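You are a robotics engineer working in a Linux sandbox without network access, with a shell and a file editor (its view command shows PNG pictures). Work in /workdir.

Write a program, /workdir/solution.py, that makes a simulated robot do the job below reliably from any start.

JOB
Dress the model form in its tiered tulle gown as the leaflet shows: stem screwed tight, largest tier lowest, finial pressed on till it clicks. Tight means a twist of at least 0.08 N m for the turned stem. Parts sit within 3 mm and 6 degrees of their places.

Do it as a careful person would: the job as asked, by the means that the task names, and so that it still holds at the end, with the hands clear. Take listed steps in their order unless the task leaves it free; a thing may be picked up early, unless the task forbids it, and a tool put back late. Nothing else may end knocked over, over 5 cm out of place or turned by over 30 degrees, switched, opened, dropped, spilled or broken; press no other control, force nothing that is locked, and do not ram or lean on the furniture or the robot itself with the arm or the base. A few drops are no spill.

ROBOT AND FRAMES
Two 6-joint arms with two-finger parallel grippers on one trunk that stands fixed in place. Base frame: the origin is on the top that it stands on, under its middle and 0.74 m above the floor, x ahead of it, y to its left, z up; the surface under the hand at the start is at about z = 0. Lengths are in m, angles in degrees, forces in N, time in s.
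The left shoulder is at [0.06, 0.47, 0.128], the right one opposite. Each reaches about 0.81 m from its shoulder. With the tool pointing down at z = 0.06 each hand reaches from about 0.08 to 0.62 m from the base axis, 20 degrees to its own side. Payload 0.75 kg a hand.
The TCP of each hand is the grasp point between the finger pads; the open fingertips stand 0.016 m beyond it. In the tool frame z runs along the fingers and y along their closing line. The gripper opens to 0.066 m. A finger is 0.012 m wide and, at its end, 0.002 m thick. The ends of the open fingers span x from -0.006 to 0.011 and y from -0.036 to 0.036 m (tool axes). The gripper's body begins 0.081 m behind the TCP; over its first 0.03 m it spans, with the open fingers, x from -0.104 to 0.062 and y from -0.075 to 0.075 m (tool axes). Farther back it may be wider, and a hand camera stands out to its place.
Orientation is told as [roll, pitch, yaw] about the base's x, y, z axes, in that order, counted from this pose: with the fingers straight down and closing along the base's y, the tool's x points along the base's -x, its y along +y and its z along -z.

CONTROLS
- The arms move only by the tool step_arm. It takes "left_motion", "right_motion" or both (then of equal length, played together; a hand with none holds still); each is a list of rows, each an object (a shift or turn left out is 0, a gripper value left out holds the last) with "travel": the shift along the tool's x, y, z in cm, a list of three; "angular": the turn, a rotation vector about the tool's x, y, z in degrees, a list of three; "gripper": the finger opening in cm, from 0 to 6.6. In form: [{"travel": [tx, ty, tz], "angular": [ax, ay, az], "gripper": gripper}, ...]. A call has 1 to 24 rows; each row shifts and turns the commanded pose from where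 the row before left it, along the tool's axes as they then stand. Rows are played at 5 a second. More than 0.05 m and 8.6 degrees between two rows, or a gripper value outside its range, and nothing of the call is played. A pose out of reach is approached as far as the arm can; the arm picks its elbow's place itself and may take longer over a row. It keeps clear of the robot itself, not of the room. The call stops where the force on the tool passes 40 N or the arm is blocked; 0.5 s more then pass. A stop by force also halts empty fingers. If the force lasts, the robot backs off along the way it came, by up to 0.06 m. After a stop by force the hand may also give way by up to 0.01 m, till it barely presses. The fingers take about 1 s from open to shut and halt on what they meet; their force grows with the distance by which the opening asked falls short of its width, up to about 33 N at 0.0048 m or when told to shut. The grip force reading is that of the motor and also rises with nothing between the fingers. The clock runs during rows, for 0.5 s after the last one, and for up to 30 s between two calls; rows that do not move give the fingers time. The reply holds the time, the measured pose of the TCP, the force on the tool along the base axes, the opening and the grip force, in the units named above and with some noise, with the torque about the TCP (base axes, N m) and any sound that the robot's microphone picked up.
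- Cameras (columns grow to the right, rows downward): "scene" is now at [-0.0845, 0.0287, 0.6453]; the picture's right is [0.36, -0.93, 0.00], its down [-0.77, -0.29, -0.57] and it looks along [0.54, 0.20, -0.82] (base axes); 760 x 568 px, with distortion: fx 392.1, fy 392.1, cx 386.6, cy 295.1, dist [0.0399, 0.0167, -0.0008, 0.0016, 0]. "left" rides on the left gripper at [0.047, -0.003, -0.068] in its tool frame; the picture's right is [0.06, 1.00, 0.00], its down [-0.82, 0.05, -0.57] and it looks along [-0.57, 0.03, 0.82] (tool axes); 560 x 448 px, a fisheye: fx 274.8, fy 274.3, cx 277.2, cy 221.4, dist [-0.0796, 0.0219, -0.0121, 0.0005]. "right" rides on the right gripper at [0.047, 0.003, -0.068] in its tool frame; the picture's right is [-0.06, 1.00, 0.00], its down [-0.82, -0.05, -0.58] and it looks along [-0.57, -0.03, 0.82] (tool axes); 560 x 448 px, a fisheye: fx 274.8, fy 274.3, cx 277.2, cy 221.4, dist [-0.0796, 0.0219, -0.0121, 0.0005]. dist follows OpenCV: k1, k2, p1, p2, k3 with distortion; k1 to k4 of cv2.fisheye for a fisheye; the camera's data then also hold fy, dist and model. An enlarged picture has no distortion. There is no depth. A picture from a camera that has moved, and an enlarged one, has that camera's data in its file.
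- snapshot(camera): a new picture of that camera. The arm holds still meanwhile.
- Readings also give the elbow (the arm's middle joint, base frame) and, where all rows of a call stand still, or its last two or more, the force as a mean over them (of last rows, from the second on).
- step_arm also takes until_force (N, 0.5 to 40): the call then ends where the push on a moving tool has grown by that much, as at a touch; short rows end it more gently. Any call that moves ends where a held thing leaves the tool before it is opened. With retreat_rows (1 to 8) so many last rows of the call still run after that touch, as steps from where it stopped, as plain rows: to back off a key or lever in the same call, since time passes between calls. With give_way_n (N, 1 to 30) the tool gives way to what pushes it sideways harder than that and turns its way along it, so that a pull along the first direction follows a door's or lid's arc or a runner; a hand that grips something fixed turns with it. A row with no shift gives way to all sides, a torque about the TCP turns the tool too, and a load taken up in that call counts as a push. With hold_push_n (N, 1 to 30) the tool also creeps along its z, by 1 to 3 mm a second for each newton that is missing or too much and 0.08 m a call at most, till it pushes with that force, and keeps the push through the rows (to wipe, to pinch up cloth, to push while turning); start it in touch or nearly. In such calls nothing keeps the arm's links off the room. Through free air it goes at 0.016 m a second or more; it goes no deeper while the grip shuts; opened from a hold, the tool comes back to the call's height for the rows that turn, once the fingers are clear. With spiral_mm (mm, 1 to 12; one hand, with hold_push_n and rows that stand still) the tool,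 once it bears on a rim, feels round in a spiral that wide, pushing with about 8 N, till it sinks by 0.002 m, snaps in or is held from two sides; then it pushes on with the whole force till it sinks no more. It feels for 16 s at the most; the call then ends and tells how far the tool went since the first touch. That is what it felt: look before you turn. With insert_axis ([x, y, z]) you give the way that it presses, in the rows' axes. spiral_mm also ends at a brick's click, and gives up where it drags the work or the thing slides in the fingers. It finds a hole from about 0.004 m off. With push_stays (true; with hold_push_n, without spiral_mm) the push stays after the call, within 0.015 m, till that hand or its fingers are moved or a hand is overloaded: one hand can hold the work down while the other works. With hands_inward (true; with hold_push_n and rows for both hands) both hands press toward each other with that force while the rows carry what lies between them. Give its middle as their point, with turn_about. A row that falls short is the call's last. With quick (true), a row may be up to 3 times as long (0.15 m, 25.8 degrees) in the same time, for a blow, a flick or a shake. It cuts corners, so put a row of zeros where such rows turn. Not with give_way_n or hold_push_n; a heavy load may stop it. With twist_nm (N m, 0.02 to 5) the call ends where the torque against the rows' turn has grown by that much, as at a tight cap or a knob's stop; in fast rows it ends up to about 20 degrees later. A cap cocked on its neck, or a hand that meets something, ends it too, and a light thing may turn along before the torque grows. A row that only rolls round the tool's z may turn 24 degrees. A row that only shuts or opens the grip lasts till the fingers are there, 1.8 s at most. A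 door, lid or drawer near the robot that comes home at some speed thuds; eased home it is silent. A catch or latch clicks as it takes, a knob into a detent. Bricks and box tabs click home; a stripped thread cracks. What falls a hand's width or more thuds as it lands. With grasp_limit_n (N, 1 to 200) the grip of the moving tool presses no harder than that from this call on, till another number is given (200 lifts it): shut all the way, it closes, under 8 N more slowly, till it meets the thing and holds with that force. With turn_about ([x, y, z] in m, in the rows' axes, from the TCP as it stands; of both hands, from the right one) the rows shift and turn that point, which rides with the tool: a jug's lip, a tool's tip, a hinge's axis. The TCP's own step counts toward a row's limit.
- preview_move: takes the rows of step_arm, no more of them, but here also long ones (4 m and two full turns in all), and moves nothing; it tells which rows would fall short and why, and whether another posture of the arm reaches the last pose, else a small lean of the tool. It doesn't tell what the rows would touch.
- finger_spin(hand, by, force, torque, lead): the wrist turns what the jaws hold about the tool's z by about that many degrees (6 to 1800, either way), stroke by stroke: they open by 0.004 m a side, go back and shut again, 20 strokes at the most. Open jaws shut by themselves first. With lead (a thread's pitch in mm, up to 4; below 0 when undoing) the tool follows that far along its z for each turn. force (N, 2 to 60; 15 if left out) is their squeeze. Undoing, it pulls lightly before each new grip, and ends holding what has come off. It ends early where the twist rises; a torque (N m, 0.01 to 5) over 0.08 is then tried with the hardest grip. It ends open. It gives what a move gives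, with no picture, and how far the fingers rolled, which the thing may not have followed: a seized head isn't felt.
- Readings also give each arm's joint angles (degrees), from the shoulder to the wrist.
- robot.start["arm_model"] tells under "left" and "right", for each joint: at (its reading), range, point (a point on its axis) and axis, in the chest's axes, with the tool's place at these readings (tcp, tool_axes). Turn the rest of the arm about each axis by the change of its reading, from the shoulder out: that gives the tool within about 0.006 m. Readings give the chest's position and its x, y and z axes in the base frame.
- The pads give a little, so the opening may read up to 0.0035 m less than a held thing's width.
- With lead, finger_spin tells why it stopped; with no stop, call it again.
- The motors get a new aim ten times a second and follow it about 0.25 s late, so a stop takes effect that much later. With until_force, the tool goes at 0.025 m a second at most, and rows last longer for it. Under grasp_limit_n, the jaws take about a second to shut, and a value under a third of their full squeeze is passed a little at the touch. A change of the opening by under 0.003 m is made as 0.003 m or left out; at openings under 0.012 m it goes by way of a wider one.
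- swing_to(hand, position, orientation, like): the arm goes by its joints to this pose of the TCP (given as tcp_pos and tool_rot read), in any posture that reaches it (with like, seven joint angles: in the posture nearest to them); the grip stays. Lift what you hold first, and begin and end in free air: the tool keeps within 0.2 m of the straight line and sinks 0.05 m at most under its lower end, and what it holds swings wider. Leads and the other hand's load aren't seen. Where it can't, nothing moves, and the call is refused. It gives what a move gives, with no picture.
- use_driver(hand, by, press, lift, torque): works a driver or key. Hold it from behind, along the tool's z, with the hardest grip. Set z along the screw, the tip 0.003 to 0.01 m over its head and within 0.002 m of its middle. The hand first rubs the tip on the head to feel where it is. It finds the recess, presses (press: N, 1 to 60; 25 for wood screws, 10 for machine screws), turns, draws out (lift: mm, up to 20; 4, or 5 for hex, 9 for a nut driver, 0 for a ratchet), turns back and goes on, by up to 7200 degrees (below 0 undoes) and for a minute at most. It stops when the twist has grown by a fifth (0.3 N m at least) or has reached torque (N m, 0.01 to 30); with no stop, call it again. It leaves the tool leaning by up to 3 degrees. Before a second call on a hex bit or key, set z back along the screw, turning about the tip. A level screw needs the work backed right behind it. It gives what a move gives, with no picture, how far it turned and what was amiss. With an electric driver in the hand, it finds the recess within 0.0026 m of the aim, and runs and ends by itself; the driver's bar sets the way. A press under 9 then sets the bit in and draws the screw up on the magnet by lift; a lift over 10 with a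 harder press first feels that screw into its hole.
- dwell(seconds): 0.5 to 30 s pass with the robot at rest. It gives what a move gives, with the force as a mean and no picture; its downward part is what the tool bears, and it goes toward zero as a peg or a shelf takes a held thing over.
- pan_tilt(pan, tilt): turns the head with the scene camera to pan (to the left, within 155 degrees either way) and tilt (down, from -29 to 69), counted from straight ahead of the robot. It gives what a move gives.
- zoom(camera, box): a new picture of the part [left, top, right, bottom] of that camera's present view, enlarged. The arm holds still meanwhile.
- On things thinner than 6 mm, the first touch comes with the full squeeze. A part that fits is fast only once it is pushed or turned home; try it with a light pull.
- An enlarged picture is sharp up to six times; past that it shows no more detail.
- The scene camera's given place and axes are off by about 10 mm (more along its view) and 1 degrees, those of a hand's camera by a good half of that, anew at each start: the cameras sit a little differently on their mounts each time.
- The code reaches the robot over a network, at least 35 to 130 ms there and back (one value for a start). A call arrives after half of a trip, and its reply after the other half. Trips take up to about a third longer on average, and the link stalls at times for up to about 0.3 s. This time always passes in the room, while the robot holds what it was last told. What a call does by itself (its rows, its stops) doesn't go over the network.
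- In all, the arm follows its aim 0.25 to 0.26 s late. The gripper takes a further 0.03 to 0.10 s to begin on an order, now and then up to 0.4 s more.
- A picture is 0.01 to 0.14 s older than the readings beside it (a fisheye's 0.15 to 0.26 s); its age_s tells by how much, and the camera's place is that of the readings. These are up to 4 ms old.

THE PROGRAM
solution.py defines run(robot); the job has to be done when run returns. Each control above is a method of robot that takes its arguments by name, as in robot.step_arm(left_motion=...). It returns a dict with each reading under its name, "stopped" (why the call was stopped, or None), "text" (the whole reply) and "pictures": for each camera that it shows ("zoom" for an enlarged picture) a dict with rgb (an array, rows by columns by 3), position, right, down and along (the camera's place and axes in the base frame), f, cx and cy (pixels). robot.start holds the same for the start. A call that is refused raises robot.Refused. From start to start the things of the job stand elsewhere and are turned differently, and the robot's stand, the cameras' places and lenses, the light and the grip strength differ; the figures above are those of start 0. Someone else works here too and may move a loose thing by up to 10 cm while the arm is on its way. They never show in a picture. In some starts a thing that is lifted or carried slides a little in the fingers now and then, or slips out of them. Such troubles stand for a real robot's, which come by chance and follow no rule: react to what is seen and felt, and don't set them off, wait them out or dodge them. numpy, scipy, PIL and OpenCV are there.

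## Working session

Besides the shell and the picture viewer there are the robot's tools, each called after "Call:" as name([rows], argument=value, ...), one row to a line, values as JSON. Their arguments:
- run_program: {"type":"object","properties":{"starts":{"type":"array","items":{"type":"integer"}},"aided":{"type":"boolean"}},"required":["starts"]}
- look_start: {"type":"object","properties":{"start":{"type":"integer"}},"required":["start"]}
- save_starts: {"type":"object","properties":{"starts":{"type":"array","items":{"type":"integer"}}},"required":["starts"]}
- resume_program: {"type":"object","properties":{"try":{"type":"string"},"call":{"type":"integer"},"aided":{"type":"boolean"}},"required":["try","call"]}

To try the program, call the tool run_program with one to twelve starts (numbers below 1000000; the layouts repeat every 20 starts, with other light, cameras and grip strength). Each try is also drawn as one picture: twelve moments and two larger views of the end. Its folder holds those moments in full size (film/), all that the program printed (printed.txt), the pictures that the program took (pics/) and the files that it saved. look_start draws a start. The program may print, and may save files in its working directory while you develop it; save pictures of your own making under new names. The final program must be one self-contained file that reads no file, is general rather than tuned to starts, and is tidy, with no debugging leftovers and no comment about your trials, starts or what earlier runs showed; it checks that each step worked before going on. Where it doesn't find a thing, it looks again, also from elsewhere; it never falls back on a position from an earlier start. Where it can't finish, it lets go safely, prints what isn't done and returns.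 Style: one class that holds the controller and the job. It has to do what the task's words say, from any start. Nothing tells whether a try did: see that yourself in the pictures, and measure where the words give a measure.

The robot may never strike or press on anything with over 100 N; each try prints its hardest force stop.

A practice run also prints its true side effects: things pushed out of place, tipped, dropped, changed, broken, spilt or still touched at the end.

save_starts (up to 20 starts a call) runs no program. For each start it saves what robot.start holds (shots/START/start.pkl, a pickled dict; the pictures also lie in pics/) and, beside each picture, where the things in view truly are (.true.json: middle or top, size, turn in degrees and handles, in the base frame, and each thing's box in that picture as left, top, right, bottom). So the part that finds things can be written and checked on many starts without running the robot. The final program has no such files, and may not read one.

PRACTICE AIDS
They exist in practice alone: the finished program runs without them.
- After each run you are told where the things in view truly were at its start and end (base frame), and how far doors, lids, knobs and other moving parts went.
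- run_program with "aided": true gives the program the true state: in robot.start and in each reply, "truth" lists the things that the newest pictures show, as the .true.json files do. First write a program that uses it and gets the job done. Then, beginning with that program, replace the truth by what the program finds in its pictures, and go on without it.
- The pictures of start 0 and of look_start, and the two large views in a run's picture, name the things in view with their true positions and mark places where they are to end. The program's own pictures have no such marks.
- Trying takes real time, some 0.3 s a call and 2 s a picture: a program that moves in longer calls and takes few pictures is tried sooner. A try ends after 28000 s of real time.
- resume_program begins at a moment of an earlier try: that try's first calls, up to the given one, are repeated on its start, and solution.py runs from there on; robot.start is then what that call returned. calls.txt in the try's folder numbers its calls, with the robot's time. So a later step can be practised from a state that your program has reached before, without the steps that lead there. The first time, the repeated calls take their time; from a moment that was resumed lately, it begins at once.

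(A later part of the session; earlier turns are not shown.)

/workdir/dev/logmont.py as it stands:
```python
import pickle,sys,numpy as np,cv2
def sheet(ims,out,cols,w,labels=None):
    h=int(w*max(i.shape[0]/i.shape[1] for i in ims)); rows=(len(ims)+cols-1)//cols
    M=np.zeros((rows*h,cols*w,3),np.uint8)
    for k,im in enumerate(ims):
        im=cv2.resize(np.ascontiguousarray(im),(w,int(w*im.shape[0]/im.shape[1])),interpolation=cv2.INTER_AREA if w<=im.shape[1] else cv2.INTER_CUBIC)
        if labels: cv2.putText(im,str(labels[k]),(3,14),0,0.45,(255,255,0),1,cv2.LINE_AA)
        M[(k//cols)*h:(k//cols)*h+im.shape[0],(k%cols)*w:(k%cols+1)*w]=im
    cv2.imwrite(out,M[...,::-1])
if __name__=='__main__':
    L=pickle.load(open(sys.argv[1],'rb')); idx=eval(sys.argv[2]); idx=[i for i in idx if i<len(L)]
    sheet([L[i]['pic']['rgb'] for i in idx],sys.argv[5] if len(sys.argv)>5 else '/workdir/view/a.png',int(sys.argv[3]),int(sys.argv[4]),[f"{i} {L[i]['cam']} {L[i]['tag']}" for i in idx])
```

Call:
run_program(starts=[30,31,32,33,34,35,36,37,38,39], aided=true)

```text
start 30: the program crashed; ended at 8 s after 7 calls; force stops 0; side effects: none; picture: runs/011_start30/film.png
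truly, at the start (base frame, m): model form foot middle [0.3, 0.095, 0.017], turned -90.0 degrees; hoop cage middle [0.184, -0.12, 0.038], turned 45.0 degrees; largest tulle tier middle [0.407, 0.466, 0.056], turned 72.0 degrees; large tulle tier middle [0.44, 0.255, 0.046], turned 90.0 degrees; medium tulle tier middle [0.385, -0.106, 0.04], turned -101.0 degrees; small tulle tier middle [0.445, 0.079, 0.033], turned 34.0 degrees; satin sash middle [0.159, 0.009, 0.014], turned 179.0 degrees; model bodice middle [0.201, 0.265, 0.04], turned 164.0 degrees; neck ruff middle [0.293, 0.27, 0.006], turned -167.0 degrees; pearl choker middle [0.163, 0.155, 0.004], turned 90.0 degrees; turned stem middle [0.104, 0.083, 0.014], turned 177.0 degrees; neck finial middle [0.183, 0.323, 0.01], turned -37.0 degrees; double bearing middle [0.295, -0.25, 0.015], turned -90.0 degrees; half bearing middle [0.22, -0.25, 0.008], turned -90.0 degrees; double bearing middle [0.295, -0.306, 0.015], turned -90.0 degrees; chalk cartridge middle [0.395, 0.635, 0.022], turned 90.0 degrees
truly, at the end (base frame, m): model form foot middle [0.3, 0.095, 0.017], turned -90.0 degrees; hoop cage middle [0.184, -0.12, 0.038], turned 45.0 degrees; largest tulle tier middle [0.407, 0.466, 0.056], turned 72.0 degrees; large tulle tier middle [0.44, 0.255, 0.046], turned 90.0 degrees; medium tulle tier middle [0.385, -0.106, 0.04], turned -101.0 degrees; small tulle tier middle [0.445, 0.079, 0.033], turned 34.0 degrees; satin sash middle [0.159, 0.009, 0.014], turned 179.0 degrees; model bodice middle [0.201, 0.265, 0.04], turned 164.0 degrees; neck ruff middle [0.293, 0.27, 0.006], turned -167.0 degrees; pearl choker middle [0.163, 0.155, 0.004], turned 90.0 degrees; turned stem middle [0.104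, 0.083, 0.014], turned 177.0 degrees; neck finial middle [0.183, 0.323, 0.01], turned -37.0 degrees; double bearing middle [0.295, -0.25, 0.015], turned -90.0 degrees; chalk puffer middle [0.315, 0.709, 0.022], turned -90.0 degrees; half bearing middle [0.22, -0.25, 0.008], turned -90.0 degrees; double bearing middle [0.295, -0.306, 0.015], turned -90.0 degrees
Traceback (most recent call last):
  File "solution.py", line 9, in run
    n=int(abs(q1-q0).max()/5)+4
              ~~^~~
TypeError: unsupported operand type(s) for -: 'float' and 'NoneType'

start 31: the program ran to its end; ended at 13 s after 18 calls; force stops 0; side effects: none; picture: runs/011_start31/film.png
truly, at the start (base frame, m): model form foot middle [0.325, 0.122, 0.017], turned -13.0 degrees; hoop cage middle [0.151, -0.024, 0.038], turned 10.0 degrees; largest tulle tier middle [0.419, 0.504, 0.056], turned 79.0 degrees; large tulle tier middle [0.434, 0.31, 0.046], turned 91.0 degrees; medium tulle tier middle [0.345, -0.077, 0.04], turned -86.0 degrees; small tulle tier middle [0.459, 0.12, 0.033], turned 88.0 degrees; satin sash middle [0.192, 0.148, 0.014], turned 37.0 degrees; model bodice middle [0.309, 0.333, 0.04], turned -107.0 degrees; neck ruff middle [0.167, 0.375, 0.006], turned -179.0 degrees; pearl choker middle [0.236, 0.342, 0.004], turned -79.0 degrees; turned stem middle [0.168, 0.227, 0.014], turned -6.0 degrees; neck finial middle [0.17, 0.074, 0.01], turned -167.0 degrees; feed block middle [0.445, -0.45, 0.027], turned -90.0 degrees; thumb nut middle [0.445, -0.545, 0.008], turned 90.0 degrees; thumb nut middle [0.445, -0.61, 0.008], turned 90.0 degrees; rubber buffer middle [0.295, -0.368, 0.007], turned -90.0 degrees
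truly, at the end (base frame, m): model form foot middle [0.325, 0.122, 0.017], turned -13.0 degrees; hoop cage middle [0.151, -0.024, 0.038], turned 10.0 degrees; largest tulle tier middle [0.419, 0.504, 0.056], turned 79.0 degrees; large tulle tier middle [0.434, 0.31, 0.046], turned 91.0 degrees; medium tulle tier middle [0.345, -0.077, 0.04], turned -86.0 degrees; small tulle tier middle [0.459, 0.12, 0.033], turned 88.0 degrees; satin sash middle [0.192, 0.148, 0.014], turned 37.0 degrees; model bodice middle [0.309, 0.333, 0.04], turned -107.0 degrees; neck ruff middle [0.167, 0.375, 0.006], turned -179.0 degrees; pearl choker middle [0.236, 0.342, 0.004], turned -79.0 degrees; turned stem middle [0.168, 0.227, 0.014], turned -6.0 degrees; neck finial middle [0.17, 0.074, 0.01], turned -167.0 degrees; crank roller middle [0.305, -0.765, 0.034], turned -90.0 degrees; chalk puffer middle [0.315, 0.759, 0.022], turned -90.0 degrees; plain roller middle [0.365, -0.745, 0.045], turned -90.0 degrees; chalk cartridge middle [0.395, 0.685, 0.022], turned 90.0 degrees
[]

start 32: the program ran to its end; ended at 13 s after 18 calls; force stops 0; side effects: none; picture: runs/011_start32/film.png
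truly, at the start (base frame, m): model form foot middle [0.314, 0.013, 0.017], turned 34.0 degrees; hoop cage middle [0.149, -0.014, 0.038], turned 173.0 degrees; largest tulle tier middle [0.41, 0.488, 0.056], turned 64.0 degrees; large tulle tier middle [0.435, 0.239, 0.046], turned 89.0 degrees; medium tulle tier middle [0.392, -0.151, 0.04], turned 80.0 degrees; small tulle tier middle [0.459, 0.083, 0.033], turned 91.0 degrees; satin sash middle [0.156, 0.364, 0.014], turned -145.0 degrees; model bodice middle [0.247, 0.559, 0.014], turned 130.0 degrees; neck ruff middle [0.142, 0.215, 0.006], turned -145.0 degrees; pearl choker middle [0.161, 0.113, 0.004], turned -55.0 degrees; turned stem middle [0.227, 0.216, 0.014], turned 144.0 degrees; neck finial middle [0.321, 0.157, 0.01], turned -98.0 degrees; feed block middle [0.445, -0.5, 0.027], turned -90.0 degrees; rubber buffer middle [0.295, -0.418, 0.007], turned -90.0 degrees; thumb nut middle [0.445, -0.595, 0.008], turned 90.0 degrees; fluter yoke middle [0.39, -0.325, 0.014], turned -90.0 degrees
truly, at the end (base frame, m): model form foot middle [0.314, 0.013, 0.017], turned 34.0 degrees; hoop cage middle [0.149, -0.014, 0.038], turned 173.0 degrees; largest tulle tier middle [0.41, 0.488, 0.056], turned 64.0 degrees; large tulle tier middle [0.435, 0.239, 0.046], turned 89.0 degrees; medium tulle tier middle [0.392, -0.151, 0.04], turned 80.0 degrees; small tulle tier middle [0.459, 0.083, 0.033], turned 91.0 degrees; satin sash middle [0.156, 0.364, 0.014], turned -145.0 degrees; model bodice middle [0.247, 0.559, 0.014], turned 130.0 degrees; neck ruff middle [0.142, 0.215, 0.006], turned -145.0 degrees; pearl choker middle [0.161, 0.113, 0.004], turned -55.0 degrees; turned stem middle [0.227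, 0.216, 0.014], turned 144.0 degrees; neck finial middle [0.321, 0.157, 0.01], turned -98.0 degrees; crank roller middle [0.305, -0.815, 0.034], turned -90.0 degrees; chalk puffer middle [0.315, 0.709, 0.022], turned -90.0 degrees; plain roller middle [0.365, -0.795, 0.045], turned -90.0 degrees; chalk cartridge middle [0.395, 0.635, 0.022], turned 90.0 degrees
[]

start 33: the program ran to its end; ended at 21 s after 22 calls; force stops 0; side effects: none; picture: runs/011_start33/film.png
truly, at the start (base frame, m): model form foot middle [0.304, 0.103, 0.017], turned -88.0 degrees; hoop cage middle [0.274, -0.086, 0.038], turned 13.0 degrees; largest tulle tier middle [0.405, 0.482, 0.056], turned 25.0 degrees; large tulle tier middle [0.408, 0.273, 0.046], turned 97.0 degrees; medium tulle tier middle [0.475, -0.148, 0.04], turned -145.0 degrees; small tulle tier middle [0.457, 0.044, 0.033], turned 96.0 degrees; satin sash middle [0.123, 0.279, 0.014], turned 22.0 degrees; model bodice middle [0.191, 0.371, 0.04], turned 173.0 degrees; neck ruff middle [0.196, 0.518, 0.006], turned 173.0 degrees; pearl choker middle [0.252, 0.207, 0.004], turned 37.0 degrees; turned stem middle [0.114, 0.192, 0.014], turned 127.0 degrees; neck finial middle [0.264, 0.353, 0.01], turned 8.0 degrees; double bearing middle [0.295, -0.25, 0.015], turned -90.0 degrees; half bearing middle [0.22, -0.25, 0.008], turned -90.0 degrees; double bearing middle [0.295, -0.306, 0.015], turned -90.0 degrees; half bearing middle [0.22, -0.306, 0.008], turned -90.0 degrees
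truly, at the end (base frame, m): model form foot middle [0.304, 0.103, 0.017], turned -88.0 degrees; hoop cage middle [0.274, -0.086, 0.038], turned 13.0 degrees; largest tulle tier middle [0.405, 0.482, 0.056], turned 25.0 degrees; large tulle tier middle [0.408, 0.273, 0.046], turned 97.0 degrees; medium tulle tier middle [0.475, -0.148, 0.04], turned -145.0 degrees; small tulle tier middle [0.457, 0.044, 0.033], turned 96.0 degrees; satin sash middle [0.123, 0.279, 0.014], turned 22.0 degrees; model bodice middle [0.191, 0.371, 0.04], turned 173.0 degrees; neck ruff middle [0.196, 0.518, 0.006], turned 173.0 degrees; pearl choker middle [0.252, 0.207, 0.004], turned 37.0 degrees; turned stem middle [0.114, 0.192, 0.014], turned 127.0 degrees; neck finial middle [0.264, 0.353, 0.01], turned 8.0 degrees; chalk puffer middle [0.315, 0.71, 0.022], turned -90.0 degrees; crank roller middle [0.305, -0.814, 0.034], turned -90.0 degrees; plain roller middle [0.365, -0.795, 0.045], turned -90.0 degrees; chalk cartridge middle [0.395, 0.635, 0.022], turned 90.0 degrees
[]

start 34: the program ran to its end; ended at 14 s after 19 calls; force stops 0; side effects: none; picture: runs/011_start34/film.png
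truly, at the start (base frame, m): model form foot middle [0.338, 0.088, 0.017], turned -85.0 degrees; hoop cage middle [0.186, -0.087, 0.038], turned 155.0 degrees; largest tulle tier middle [0.416, 0.479, 0.056], turned 87.0 degrees; large tulle tier middle [0.417, 0.267, 0.046], turned 164.0 degrees; medium tulle tier middle [0.412, -0.088, 0.04], turned 30.0 degrees; small tulle tier middle [0.465, 0.08, 0.033], turned 90.0 degrees; satin sash middle [0.15, 0.241, 0.014], turned 4.0 degrees; model bodice middle [0.072, 0.225, 0.04], turned 20.0 degrees; neck ruff middle [0.021, 0.321, 0.006], turned -108.0 degrees; pearl choker middle [0.137, 0.045, 0.004], turned 9.0 degrees; turned stem middle [0.226, 0.201, 0.014], turned 107.0 degrees; neck finial middle [0.281, 0.302, 0.01], turned -177.0 degrees; feed block middle [0.445, -0.5, 0.027], turned -90.0 degrees; rubber buffer middle [0.295, -0.418, 0.007], turned -90.0 degrees; thumb nut middle [0.445, -0.595, 0.008], turned 90.0 degrees; fluter yoke middle [0.39, -0.325, 0.014], turned -90.0 degrees
truly, at the end (base frame, m): model form foot middle [0.338, 0.088, 0.017], turned -85.0 degrees; hoop cage middle [0.186, -0.087, 0.038], turned 155.0 degrees; largest tulle tier middle [0.416, 0.479, 0.056], turned 87.0 degrees; large tulle tier middle [0.417, 0.267, 0.046], turned 164.0 degrees; medium tulle tier middle [0.412, -0.088, 0.04], turned 30.0 degrees; small tulle tier middle [0.465, 0.08, 0.033], turned 90.0 degrees; satin sash middle [0.15, 0.241, 0.014], turned 4.0 degrees; model bodice middle [0.072, 0.225, 0.04], turned 20.0 degrees; neck ruff middle [0.021, 0.321, 0.006], turned -108.0 degrees; pearl choker middle [0.137, 0.045, 0.004], turned 9.0 degrees; turned stem middle [0.226, 0.201, 0.014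], turned 107.0 degrees; neck finial middle [0.281, 0.302, 0.01], turned -177.0 degrees; crank roller middle [0.305, -0.815, 0.034], turned -90.0 degrees; chalk puffer middle [0.315, 0.709, 0.022], turned -90.0 degrees; plain roller middle [0.365, -0.795, 0.045], turned -90.0 degrees; chalk cartridge middle [0.395, 0.635, 0.022], turned 90.0 degrees
[]

start 35: the program ran to its end; ended at 12 s after 18 calls; force stops 0; side effects: none; picture: runs/011_start35/film.png
truly, at the start (base frame, m): model form foot middle [0.3, 0.08, 0.017], turned -99.0 degrees; hoop cage middle [0.207, -0.093, 0.038], turned -43.0 degrees; largest tulle tier middle [0.407, 0.452, 0.056], turned 94.0 degrees; large tulle tier middle [0.442, 0.234, 0.046], turned 90.0 degrees; medium tulle tier middle [0.433, -0.08, 0.04], turned 94.0 degrees; small tulle tier middle [0.442, 0.079, 0.033], turned -80.0 degrees; satin sash middle [0.299, 0.267, 0.014], turned -165.0 degrees; model bodice middle [0.203, 0.337, 0.04], turned 162.0 degrees; neck ruff middle [0.244, 0.428, 0.006], turned -54.0 degrees; pearl choker middle [0.317, 0.182, 0.004], turned -37.0 degrees; turned stem middle [0.191, 0.179, 0.014], turned -94.0 degrees; neck finial middle [0.243, 0.213, 0.01], turned 74.0 degrees; feed block middle [0.445, -0.5, 0.027], turned -90.0 degrees; rubber buffer middle [0.295, -0.418, 0.007], turned -90.0 degrees; thumb nut middle [0.445, -0.595, 0.008], turned 90.0 degrees; fluter yoke middle [0.39, -0.325, 0.014], turned -90.0 degrees
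truly, at the end (base frame, m): model form foot middle [0.3, 0.08, 0.017], turned -99.0 degrees; hoop cage middle [0.207, -0.093, 0.038], turned -43.0 degrees; largest tulle tier middle [0.407, 0.452, 0.056], turned 94.0 degrees; large tulle tier middle [0.442, 0.234, 0.046], turned 90.0 degrees; medium tulle tier middle [0.433, -0.08, 0.04], turned 94.0 degrees; small tulle tier middle [0.442, 0.079, 0.033], turned -80.0 degrees; satin sash middle [0.299, 0.267, 0.014], turned -165.0 degrees; model bodice middle [0.203, 0.337, 0.04], turned 162.0 degrees; neck ruff middle [0.244, 0.428, 0.006], turned -54.0 degrees; pearl choker middle [0.317, 0.182, 0.004], turned -37.0 degrees; turned stem middle [0.191, 0.179, 0.014], turned -94.0 degrees; neck finial middle [0.243, 0.213, 0.01], turned 74.0 degrees; crank roller middle [0.305, -0.815, 0.034], turned -90.0 degrees; chalk puffer middle [0.315, 0.709, 0.022], turned -90.0 degrees; plain roller middle [0.365, -0.795, 0.045], turned -90.0 degrees; chalk cartridge middle [0.395, 0.635, 0.022], turned 90.0 degrees
[]

start 36: the program ran to its end; ended at 14 s after 19 calls; force stops 0; side effects: none; picture: runs/011_start36/film.png
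truly, at the start (base frame, m): model form foot middle [0.322, 0.076, 0.017], turned -10.0 degrees; hoop cage middle [0.155, -0.143, 0.038], turned 87.0 degrees; largest tulle tier middle [0.43, 0.44, 0.056], turned 90.0 degrees; large tulle tier middle [0.436, 0.239, 0.046], turned 91.0 degrees; medium tulle tier middle [0.451, -0.133, 0.04], turned 93.0 degrees; small tulle tier middle [0.46, 0.078, 0.033], turned 86.0 degrees; satin sash middle [0.269, 0.368, 0.014], turned -161.0 degrees; model bodice middle [0.249, 0.217, 0.04], turned -3.0 degrees; neck ruff middle [0.248, 0.467, 0.006], turned -86.0 degrees; pearl choker middle [0.224, 0.023, 0.004], turned 61.0 degrees; turned stem middle [0.158, 0.365, 0.014], turned -60.0 degrees; neck finial middle [0.312, 0.42, 0.01], turned -174.0 degrees; feed block middle [0.445, -0.5, 0.027], turned -90.0 degrees; rubber buffer middle [0.295, -0.418, 0.007], turned -90.0 degrees; thumb nut middle [0.445, -0.595, 0.008], turned 90.0 degrees; fluter yoke middle [0.39, -0.325, 0.014], turned -90.0 degrees
truly, at the end (base frame, m): model form foot middle [0.322, 0.076, 0.017], turned -10.0 degrees; hoop cage middle [0.155, -0.143, 0.038], turned 87.0 degrees; largest tulle tier middle [0.43, 0.44, 0.056], turned 90.0 degrees; large tulle tier middle [0.436, 0.239, 0.046], turned 91.0 degrees; medium tulle tier middle [0.451, -0.133, 0.04], turned 93.0 degrees; small tulle tier middle [0.46, 0.078, 0.033], turned 86.0 degrees; satin sash middle [0.269, 0.368, 0.014], turned -161.0 degrees; model bodice middle [0.249, 0.217, 0.04], turned -3.0 degrees; neck ruff middle [0.248, 0.467, 0.006], turned -86.0 degrees; pearl choker middle [0.224, 0.023, 0.004], turned 61.0 degrees; turned stem middle [0.158, 0.365, 0.014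], turned -60.0 degrees; neck finial middle [0.312, 0.42, 0.01], turned -174.0 degrees; chalk puffer middle [0.315, 0.709, 0.022], turned -90.0 degrees; crank roller middle [0.305, -0.815, 0.034], turned -90.0 degrees; chalk cartridge middle [0.395, 0.635, 0.022], turned 90.0 degrees; plain roller middle [0.365, -0.795, 0.045], turned -90.0 degrees
[]

start 37: the program crashed; ended at 9 s after 8 calls; force stops 0; side effects: none; picture: runs/011_start37/film.png
truly, at the start (base frame, m): model form foot middle [0.284, 0.057, 0.017], turned -88.0 degrees; hoop cage middle [0.219, -0.125, 0.038], turned -52.0 degrees; largest tulle tier middle [0.363, 0.459, 0.056], turned -121.0 degrees; large tulle tier middle [0.431, 0.25, 0.046], turned 90.0 degrees; medium tulle tier middle [0.401, -0.136, 0.04], turned -111.0 degrees; small tulle tier middle [0.423, 0.056, 0.033], turned -11.0 degrees; satin sash middle [0.126, 0.007, 0.014], turned -14.0 degrees; model bodice middle [0.077, 0.186, 0.04], turned -71.0 degrees; neck ruff middle [0.309, 0.25, 0.006], turned -175.0 degrees; pearl choker middle [0.292, 0.143, 0.004], turned 171.0 degrees; turned stem middle [0.214, 0.256, 0.014], turned 154.0 degrees; neck finial middle [0.201, 0.491, 0.01], turned -109.0 degrees; double bearing middle [0.295, -0.25, 0.015], turned -90.0 degrees; half bearing middle [0.22, -0.25, 0.008], turned -90.0 degrees; double bearing middle [0.295, -0.306, 0.015], turned -90.0 degrees; fluter yoke middle [0.39, -0.325, 0.014], turned -90.0 degrees
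truly, at the end (base frame, m): model form foot middle [0.284, 0.057, 0.017], turned -88.0 degrees; hoop cage middle [0.219, -0.125, 0.038], turned -52.0 degrees; largest tulle tier middle [0.363, 0.459, 0.056], turned -121.0 degrees; large tulle tier middle [0.431, 0.25, 0.046], turned 90.0 degrees; medium tulle tier middle [0.401, -0.136, 0.04], turned -111.0 degrees; small tulle tier middle [0.423, 0.056, 0.033], turned -11.0 degrees; satin sash middle [0.126, 0.007, 0.014], turned -14.0 degrees; model bodice middle [0.077, 0.186, 0.04], turned -71.0 degrees; neck ruff middle [0.309, 0.25, 0.006], turned -175.0 degrees; pearl choker middle [0.292, 0.143, 0.004], turned 171.0 degrees; turned stem middle [0.214, 0.256, 0.014], turned 154.0 degrees; neck finial middle [0.201, 0.491, 0.01], turned -109.0 degrees; double bearing middle [0.295, -0.25, 0.015], turned -90.0 degrees; chalk puffer middle [0.315, 0.709, 0.022], turned -90.0 degrees; half bearing middle [0.22, -0.25, 0.008], turned -90.0 degrees; double bearing middle [0.295, -0.306, 0.015], turned -90.0 degrees
Traceback (most recent call last):
  File "solution.py", line 9, in run
    n=int(abs(q1-q0).max()/5)+4
              ~~^~~
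TypeError: unsupported operand type(s) for -: 'float' and 'NoneType'

start 38: the program ran to its end; ended at 13 s after 19 calls; force stops 0; side effects: none; picture: runs/011_start38/film.png
truly, at the start (base frame, m): model form foot middle [0.282, 0.074, 0.017], turned -93.0 degrees; hoop cage middle [0.207, -0.124, 0.038], turned -60.0 degrees; largest tulle tier middle [0.425, 0.442, 0.056], turned 86.0 degrees; large tulle tier middle [0.44, 0.255, 0.046], turned 90.0 degrees; medium tulle tier middle [0.381, -0.15, 0.04], turned -170.0 degrees; small tulle tier middle [0.442, 0.089, 0.033], turned 158.0 degrees; satin sash middle [0.221, 0.341, 0.014], turned 159.0 degrees; model bodice middle [0.162, 0.074, 0.04], turned -48.0 degrees; neck ruff middle [0.175, 0.189, 0.006], turned -117.0 degrees; pearl choker middle [0.317, 0.233, 0.004], turned -66.0 degrees; turned stem middle [0.281, 0.336, 0.014], turned -170.0 degrees; neck finial middle [0.081, 0.171, 0.01], turned 25.0 degrees; feed block middle [0.445, -0.5, 0.027], turned -90.0 degrees; rubber buffer middle [0.295, -0.418, 0.007], turned -90.0 degrees; thumb nut middle [0.445, -0.595, 0.008], turned 90.0 degrees; fluter yoke middle [0.39, -0.325, 0.014], turned -90.0 degrees
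truly, at the end (base frame, m): model form foot middle [0.282, 0.074, 0.017], turned -93.0 degrees; hoop cage middle [0.207, -0.124, 0.038], turned -60.0 degrees; largest tulle tier middle [0.425, 0.442, 0.056], turned 86.0 degrees; large tulle tier middle [0.44, 0.255, 0.046], turned 90.0 degrees; medium tulle tier middle [0.381, -0.15, 0.04], turned -170.0 degrees; small tulle tier middle [0.442, 0.089, 0.033], turned 158.0 degrees; satin sash middle [0.221, 0.341, 0.014], turned 159.0 degrees; model bodice middle [0.162, 0.074, 0.04], turned -48.0 degrees; neck ruff middle [0.175, 0.189, 0.006], turned -117.0 degrees; pearl choker middle [0.317, 0.233, 0.004], turned -66.0 degrees; turned stem middle [0.281, 0.336, 0.014], turned -170.0 degrees; neck finial middle [0.081, 0.171, 0.01], turned 25.0 degrees; crank roller middle [0.305, -0.815, 0.034], turned -90.0 degrees; chalk puffer middle [0.315, 0.709, 0.022], turned -90.0 degrees; plain roller middle [0.365, -0.795, 0.045], turned -90.0 degrees; chalk cartridge middle [0.395, 0.635, 0.022], turned 90.0 degrees
[]

start 39: the program ran to its end; ended at 15 s after 20 calls; force stops 0; side effects: none; picture: runs/011_start39/film.png
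truly, at the start (base frame, m): model form foot middle [0.32, 0.072, 0.017], turned 95.0 degrees; hoop cage middle [0.226, -0.102, 0.038], turned -106.0 degrees; largest tulle tier middle [0.494, 0.462, 0.056], turned -72.0 degrees; large tulle tier middle [0.42, 0.247, 0.046], turned 89.0 degrees; medium tulle tier middle [0.422, -0.115, 0.04], turned -114.0 degrees; small tulle tier middle [0.448, 0.059, 0.033], turned 90.0 degrees; satin sash middle [0.285, 0.257, 0.014], turned -51.0 degrees; model bodice middle [0.181, 0.547, 0.04], turned -129.0 degrees; neck ruff middle [0.181, 0.302, 0.006], turned 100.0 degrees; pearl choker middle [0.197, 0.015, 0.004], turned -152.0 degrees; turned stem middle [0.296, 0.175, 0.014], turned 68.0 degrees; neck finial middle [0.139, 0.123, 0.01], turned 129.0 degrees; feed block middle [0.445, -0.5, 0.027], turned -90.0 degrees; rubber buffer middle [0.295, -0.418, 0.007], turned -90.0 degrees; thumb nut middle [0.445, -0.595, 0.008], turned 90.0 degrees; fluter yoke middle [0.39, -0.325, 0.014], turned -90.0 degrees
truly, at the end (base frame, m): model form foot middle [0.32, 0.072, 0.017], turned 95.0 degrees; hoop cage middle [0.226, -0.102, 0.038], turned -106.0 degrees; largest tulle tier middle [0.494, 0.462, 0.056], turned -72.0 degrees; large tulle tier middle [0.42, 0.247, 0.046], turned 89.0 degrees; medium tulle tier middle [0.422, -0.115, 0.04], turned -114.0 degrees; small tulle tier middle [0.448, 0.059, 0.033], turned 90.0 degrees; satin sash middle [0.285, 0.257, 0.014], turned -51.0 degrees; model bodice middle [0.181, 0.547, 0.04], turned -129.0 degrees; neck ruff middle [0.181, 0.302, 0.006], turned 100.0 degrees; pearl choker middle [0.197, 0.015, 0.004], turned -152.0 degrees; turned stem middle [0.296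, 0.175, 0.014], turned 68.0 degrees; neck finial middle [0.139, 0.123, 0.01], turned 129.0 degrees; chalk puffer middle [0.315, 0.709, 0.022], turned -90.0 degrees; crank roller middle [0.305, -0.815, 0.034], turned -90.0 degrees; plain roller middle [0.365, -0.795, 0.045], turned -90.0 degrees; chalk cartridge middle [0.395, 0.635, 0.022], turned 90.0 degrees
[]
```

```bash
cd /workdir; python3 - <<'EOF'
import pickle,sys,glob,numpy as np
sys.path.insert(0,'dev'); from logmont import sheet
L=pickle.load(open('runs/010_start28/log.pkl','rb'))
print([(e['pic']['rgb'].shape,round(e['pic']['f']),e['pic']['cx'],e['pic']['cy']) for e in L])
sheet([e['pic']['rgb'] for e in [L[i] for i in (6,5,4,3,2,1)]],'view/a.png',3,600)
print([t for t in L[0]['truth'] if 'leaflet' in t['name']])
for s in range(20):
    d=pickle.load(open(f'shots/{s}/start.pkl','rb')); print(s,d['left_tcp_pos'],d['left_tool_rot'],d['left_joint angles'],d['right_tcp_pos'],d['right_tool_rot'])
EOF
```

```text
[((568, 760, 3), 345, 386.6, 295.1), ((568, 760, 3), 891, 98.6, 5.2), ((568, 760, 3), 975, 464.0, 116.7), ((568, 760, 3), 1052, 846.8, 234.4), ((568, 760, 3), 1099, -36.8, 304.7), ((568, 760, 3), 1188, 335.0, 420.9), ((568, 760, 3), 1260, 724.4, 539.4)]
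[]
0 [0.3632, 0.4388, 0.3156] [0.0, 0.4, 0.0] [5.8, -7.9, 0.0, 82.0, 0.1, 106.3, 5.9] [0.3957, -0.4699, 0.2041] [-0.1, 0.7, 0.3]
1 [0.3097, 0.4551, 0.2971] [0.2, 0.4, 0.0] [3.5, -19.0, 0.0, 96.3, -0.1, 103.1, 3.4] [0.3958, -0.4705, 0.2044] [-0.1, 0.6, 0.1]
2 [0.3785, 0.4345, 0.2459] [0.2, 0.6, 0.0] [6.4, -6.9, 0.0, 94.5, -0.1, 93.0, 6.3] [0.396, -0.4701, 0.2044] [-0.1, 0.6, 0.2]
3 [0.3438, 0.4649, 0.296] [0.1, 0.4, -0.1] [1.1, -12.7, 0.0, 90.9, -0.1, 102.3, 1.0] [0.396, -0.4699, 0.2046] [-0.1, 0.6, 0.3]
4 [0.3537, 0.4211, 0.2993] [0.2, 0.5, -0.1] [9.5, -10.0, 0.0, 87.4, -0.1, 103.1, 9.4] [0.3959, -0.4702, 0.2044] [-0.1, 0.5, 0.3]
5 [0.3028, 0.3472, 0.3098] [0.3, 0.4, 0.0] [26.9, -14.3, 0.0, 89.6, 0.0, 105.2, 26.8] [0.3959, -0.4701, 0.2044] [-0.1, 0.6, 0.0]
6 [0.3046, 0.2874, 0.2942] [0.3, 0.3, -0.1] [36.8, -8.8, 0.0, 87.2, 0.0, 102.0, 36.6] [0.29, 0.0037, 0.2129] [-0.8, 0.4, 0.1]
7 [0.3135, 0.4097, 0.3292] [0.0, 0.4, 0.0] [13.4, -15.4, 0.0, 86.8, 0.1, 109.0, 13.3] [0.3961, -0.4694, 0.2046] [0.1, 0.6, 0.1]
8 [0.2965, 0.4222, 0.3427] [0.2, 0.4, 0.0] [11.5, -17.9, 0.0, 86.3, -0.1, 112.1, 11.4] [0.2898, 0.0056, 0.2115] [-0.7, 0.4, 0.2]
9 [0.2884, 0.2063, 0.2836] [0.5, 0.5, 0.1] [49.1, -0.6, 0.0, 80.1, 0.1, 101.2, 49.2] [0.3525, -0.0351, 0.2135] [-0.6, 0.3, 0.1]
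10 [0.3187, 0.3529, 0.2851] [0.2, 0.3, 0.0] [24.4, -13.1, 0.0, 93.3, 0.0, 100.2, 24.3] [0.396, -0.4702, 0.2043] [0.1, 0.6, -0.3]
11 [0.299, 0.3808, 0.3181] [0.2, 0.3, 0.0] [20.5, -17.1, 0.0, 90.5, -0.1, 107.0, 20.4] [0.396, -0.4698, 0.205] [0.1, 0.5, -0.2]
12 [0.3527, 0.4357, 0.2728] [0.1, 0.5, 0.0] [6.8, -11.4, 0.0, 93.9, -0.1, 98.0, 6.7] [0.3958, -0.4699, 0.2051] [-0.1, 0.5, 0.3]
13 [0.2832, 0.3085, 0.3311] [0.2, 0.3, 0.0] [35.9, -12.5, 0.0, 83.6, 0.0, 109.3, 35.8] [0.3959, -0.47, 0.2044] [-0.1, 0.6, 0.3]
14 [0.3416, 0.4242, 0.3215] [0.1, 0.5, 0.0] [9.2, -11.2, 0.0, 84.3, 0.0, 107.5, 9.2] [0.3958, -0.4703, 0.2046] [-0.1, 0.5, 0.3]
15 [0.3505, 0.3461, 0.241] [0.3, 0.5, -0.1] [23.2, -7.8, 0.0, 96.4, -0.1, 92.1, 23.0] [0.3959, -0.4702, 0.2048] [-0.2, 0.6, 0.3]
16 [0.2838, 0.3486, 0.3304] [0.1, 0.3, -0.1] [28.4, -16.4, 0.0, 87.5, 0.1, 109.3, 28.3] [0.396, -0.4701, 0.2046] [0.1, 0.6, 0.1]
17 [0.3699, 0.3099, 0.2843] [0.4, 0.5, 0.1] [27.4, -0.6, 0.0, 80.0, -0.1, 101.3, 27.4] [0.2896, 0.0007, 0.2121] [-0.7, 0.4, 0.1]
18 [0.3342, 0.4966, 0.2957] [0.0, 0.4, 0.1] [-5.6, -14.3, 0.0, 92.4, 0.0, 102.4, -5.5] [0.29, 0.0017, 0.214] [-0.4, 0.2, 0.1]
19 [0.3111, 0.391, 0.2711] [0.3, 0.2, -0.2] [17.6, -17.5, 0.0, 100.0, -0.2, 97.8, 17.4] [0.3965, -0.4696, 0.2665] [-0.1, 0.6, -0.1]
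```

View /workdir/view/a.png

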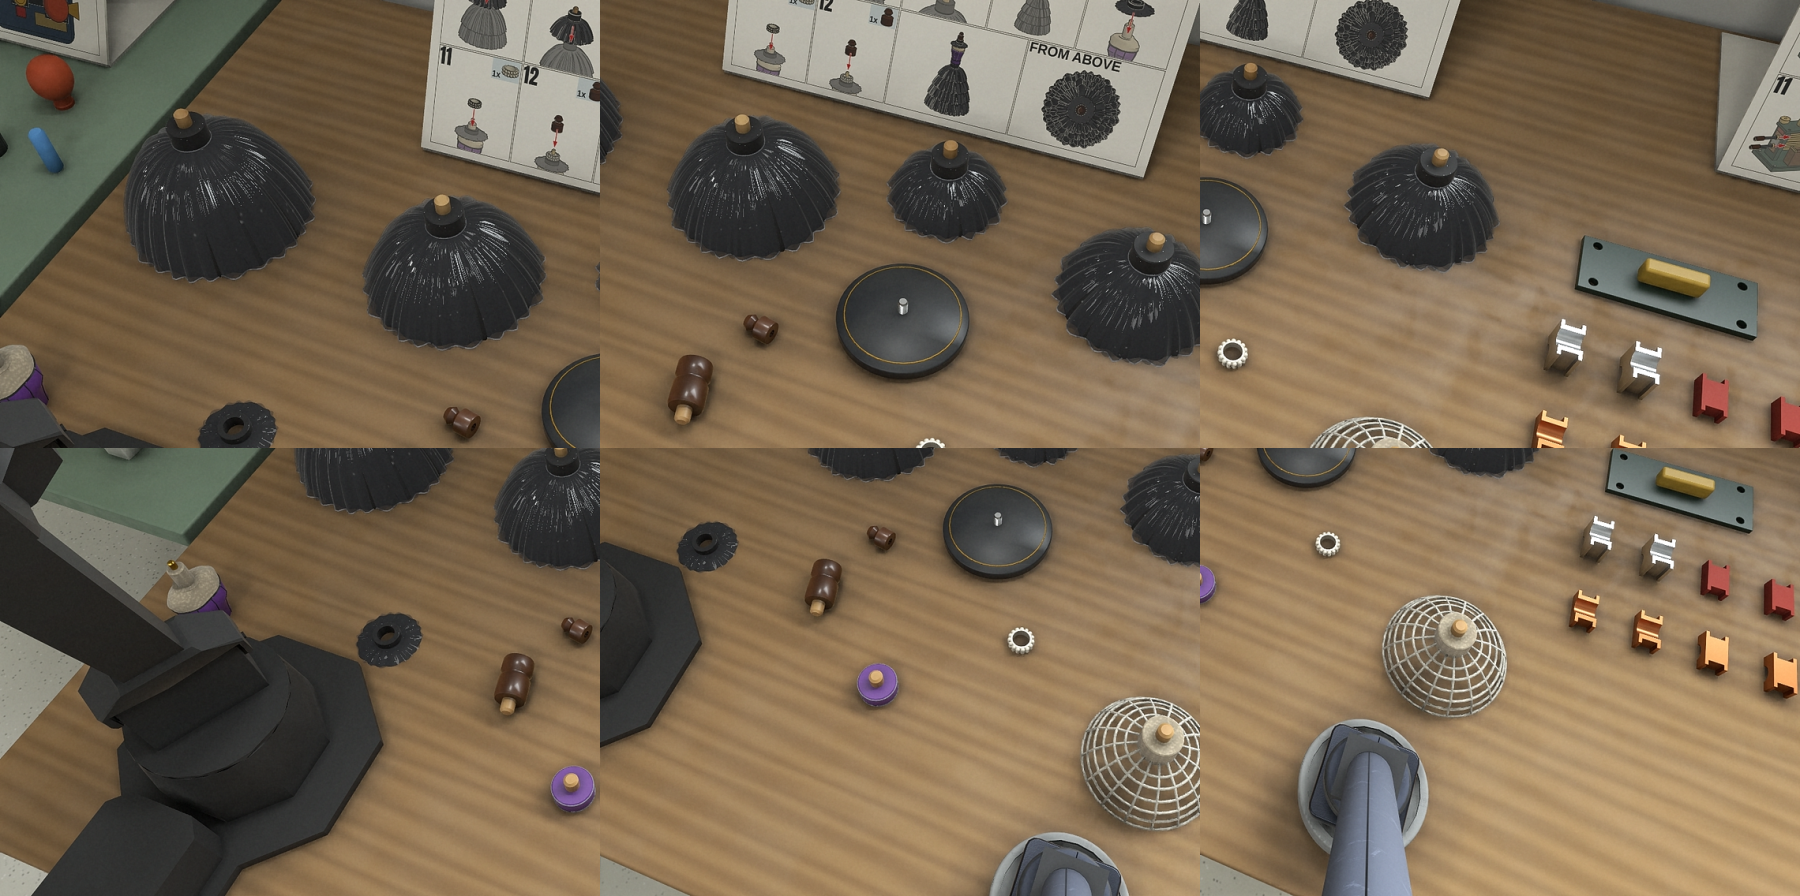

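Call:
save_starts(starts=[24,30,37])

```text
shots/24: start.pkl, pics/000_scene.true.json, pics/000_right.true.json, pics/000_left.true.json
shots/30: start.pkl, pics/000_scene.true.json, pics/000_right.true.json, pics/000_left.true.json
shots/37: start.pkl, pics/000_scene.true.json, pics/000_right.true.json, pics/000_left.true.json
```

```bash
cd /workdir; python3 - <<'EOF'
import pickle
for s in (24,30,37):
    d=pickle.load(open(f'shots/{s}/start.pkl','rb')); print(s,d['left_tcp_pos'],d['left_tool_rot'],d['left_joint angles'],d['right_tcp_pos'],d['right_tool_rot'],d['right_joint angles'])
EOF
grep -l "gown leaflet" shots/*/pics/*.true.json | head -1 | xargs python3 -c "
import json,sys
print([t for t in json.load(open(sys.argv[1]))['things'] if 'leaflet' in t['name']])"; python3 - <<'EOF'
import json,glob
for s in range(20):
    o={}
    for f in glob.glob(f'/workdir/shots/{s}/pics/*.true.json'):
        for t in json.load(open(f))['things']:
            if 'leaflet' in t['name']: o[t['name'][:5]]=t['centre'][:2]
    print(s,o,end='; ')
EOF
```

```text
24 [0.3215, 0.4917, 0.2462] [0.1, 0.4, 0.2] [-4.6, -17.9, 0.0, 105.2, -0.2, 93.2, -4.5] [0.2905, 0.0096, 0.2146] [-0.1, 0.0, 0.1] [64.3, 46.6, 0.0, 19.1, 0.0, 114.4, 64.2]
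30 [0.3257, 0.3971, 0.2817] [0.2, 0.4, 0.0] [15.4, -14.8, 0.0, 95.6, -0.1, 99.7, 15.4] [0.3527, -0.0281, 0.2111] [-0.7, 0.6, 0.2] [56.4, 46.2, 0.0, 20.7, 0.2, 114.1, 56.3]
37 [0.325, 0.3449, 0.2864] [0.3, 0.4, 0.0] [25.3, -11.3, 0.0, 91.3, -0.1, 100.6, 25.3] [0.3534, -0.0285, 0.2117] [-0.7, 0.4, 0.1] [56.4, 45.8, 0.0, 21.3, 0.0, 113.7, 56.2]
[{'name': 'gown leaflet', 'centre': [0.629, 0.195, 0.133], 'size': [0.42, 0.193, 0.265], 'yaw': -90.0, 'tilt': 0, 'foot_top_z': [0.0, 0.265], 'box': [45, 187, 334, 409]}]
0 {}; 1 {}; 2 {}; 3 {}; 4 {}; 5 {}; 6 {}; 7 {}; 8 {}; 9 {}; 10 {}; 11 {}; 12 {}; 13 {}; 14 {}; 15 {}; 16 {}; 17 {'gown ': [0.629, 0.195]}; 18 {}; 19 {}; 
```

```bash
cd /workdir; cat dev/e3.py | head -42; python3 - <<'EOF'
import pickle
L=pickle.load(open('runs/006_start0/log.pkl','rb'))
print([(i,e['cam'][0],e['tag']) for i,e in enumerate(L)])
EOF
```

```text
import sys; sys.path.insert(0,'/workdir/dev')
from lib0 import *
import kin
def run(robot):
    G=Rig(robot); T0=dict(G.truth)
    a=G.A['left']; side='left'; sh=kin.shoulder(side)
    head=np.array(G.base['scene']['position'])
    for n,gz in (('satin sash',0.02),('model bodice',0.07),('neck ruff',0.02),('pearl choker',0.018),('small tulle tier',0.055),('large tulle tier',0.082),('largest tulle tier',0.102)):
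        t=T0[n]; c=np.array(t['centre']); top=t['foot_top_z'][1]
        az=np.degrees(np.arctan2(c[1]-sh[1],c[0]-sh[0])); R=rmat([0,0,az])
        a.go(np.r_[a.cp[:2],0.15],grip=0.05); a.go(np.r_[c[:2],0.15],R)
        settle(a,np.r_[c[:2],gz+0.02],R)
        if gz<0.021 and n!='satin sash':
            a.go(a.cp-[0,0,0.035],until_force=5,step=0.004); a.show('touch'); 
            settle(a,a.p+[0,0,0.002],R)
        else: settle(a,np.r_[c[:2],gz],R)
        pg=a.p.copy()
        G.snap(side,n+' pre'); 
        a.go(a.cp,grip=0,grasp_limit_n=12,still=2); a.show('gripped '+n); print(a.d['left_finger_force'])
        G.zoom(side,a.p,0.03,n+' held')
        a.go(np.r_[c[:2],0.15]); G.zoom(side,a.p,0.03,n+' lifted'); print('truth',G.truth[n],a.p,rpy(a.R))
        a.go([0.25,0.25,0.3],rmat([0,0,-50]))
        p=np.array([0.15,0.1,0.4]); v=head-p; v/=np.linalg.norm(v)
        z=-np.cross(v,[0,0,1]); z/=np.linalg.norm(z); Rs=np.c_[-v,np.cross(z,-v),z]
        Rm=rmat([0,-45,-70]); a.go([0.2,0.15,0.38],Rm)
        Rs=Rs if np.trace(Rs.T@Rm)>0 else Rs@np.diag([-1,-1,1])
        robot.pan_tilt(pan=20,tilt=45); G.base['scene']=G.snap('scene',n)
        head=np.array(G.base['scene']['position'])
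        a.go(p,Rs,still=2); a.show('side')
        G.zoom('scene',a.p+a.R[:,2]*(gz-top/2),max(t['size'])*0.55+0.008,n+' side')
        if 'tier' in n: G.zoom('scene',a.p+a.R[:,2]*0.005,0.03,n+' side')
        z2=z*np.cos(1.0)+v*np.sin(1.0); Ru=Rot.from_rotvec(np.cross(z,v)*1.0).as_matrix()@Rs
        a.go(p,Ru,still=2); a.show('under')
        G.zoom('scene',a.p+a.R[:,2]*min(gz-0.01,0.03 if 'tier' in n else 1),0.03,n+' under')
        if 'tier' in n: G.zoom('scene',a.p+a.R[:,2]*0.04,0.09,n+' under')
        a.go(p,Rs); a.go([0.2,0.15,0.38],Rm); a.go([0.25,0.25,0.3],rmat([0,0,-50])); a.go(np.r_[c[:2],0.15],R)
        settle(a,pg+[0,0,0.01],R); settle(a,pg,R,n=2); a.go(a.cp,grip=0.05,still=2)
        G.save()
    a.go(np.r_[a.cp[:2],0.2])
    G.snap('scene'); G.save()
[(0, 'l', 'satin sash pre'), (1, 'l', 'satin sash held'), (2, 'l', 'satin sash lifted'), (3, 's', 'satin sash'), (4, 's', 'satin sash side'), (5, 's', 'satin sash under'), (6, 'l', 'model bodice pre'), (7, 'l', 'model bodice held'), (8, 'l', 'model bodice lifted'), (9, 's', 'model bodice'), (10, 's', 'model bodice side'), (11, 's', 'model bodice under'), (12, 'l', 'neck ruff pre'), (13, 'l', 'neck ruff held'), (14, 'l', 'neck ruff lifted'), (15, 's', 'neck ruff'), (16, 's', 'neck ruff side'), (17, 's', 'neck ruff under'), (18, 'l', 'pearl choker pre'), (19, 'l', 'pearl choker held'), (20, 'l', 'pearl choker lifted'), (21, 's', 'pearl choker'), (22, 's', 'pearl choker side'), (23, 's', 'pearl choker under'), (24, 'l', 'small tulle tier pre'), (25, 'l', 'small tulle tier held'), (26, 'l', 'small tulle tier lifted'), (27, 's', 'small tulle tier'), (28, 's', 'small tulle tier side'), (29, 's', 'small tulle tier side'), (30, 's', 'small tulle tier under'), (31, 's', 'small tulle tier under'), (32, 'l', 'large tulle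 tier pre'), (33, 'l', 'large tulle tier held'), (34, 'l', 'large tulle tier lifted'), (35, 's', 'large tulle tier'), (36, 's', 'large tulle tier side'), (37, 's', 'large tulle tier side'), (38, 's', 'large tulle tier under'), (39, 's', 'large tulle tier under'), (40, 'l', 'largest tulle tier pre'), (41, 'l', 'largest tulle tier held'), (42, 'l', 'largest tulle tier lifted'), (43, 's', 'largest tulle tier'), (44, 's', 'largest tulle tier side'), (45, 's', 'largest tulle tier side'), (46, 's', 'largest tulle tier under'), (47, 's', 'largest tulle tier under'), (48, 's', '')]
```

```bash
cd /workdir; python3 dev/logmont.py runs/006_start0/log.pkl "[2,4,8,10,14,16,34,37,47]" 3 480
```

```text
(no output)
```

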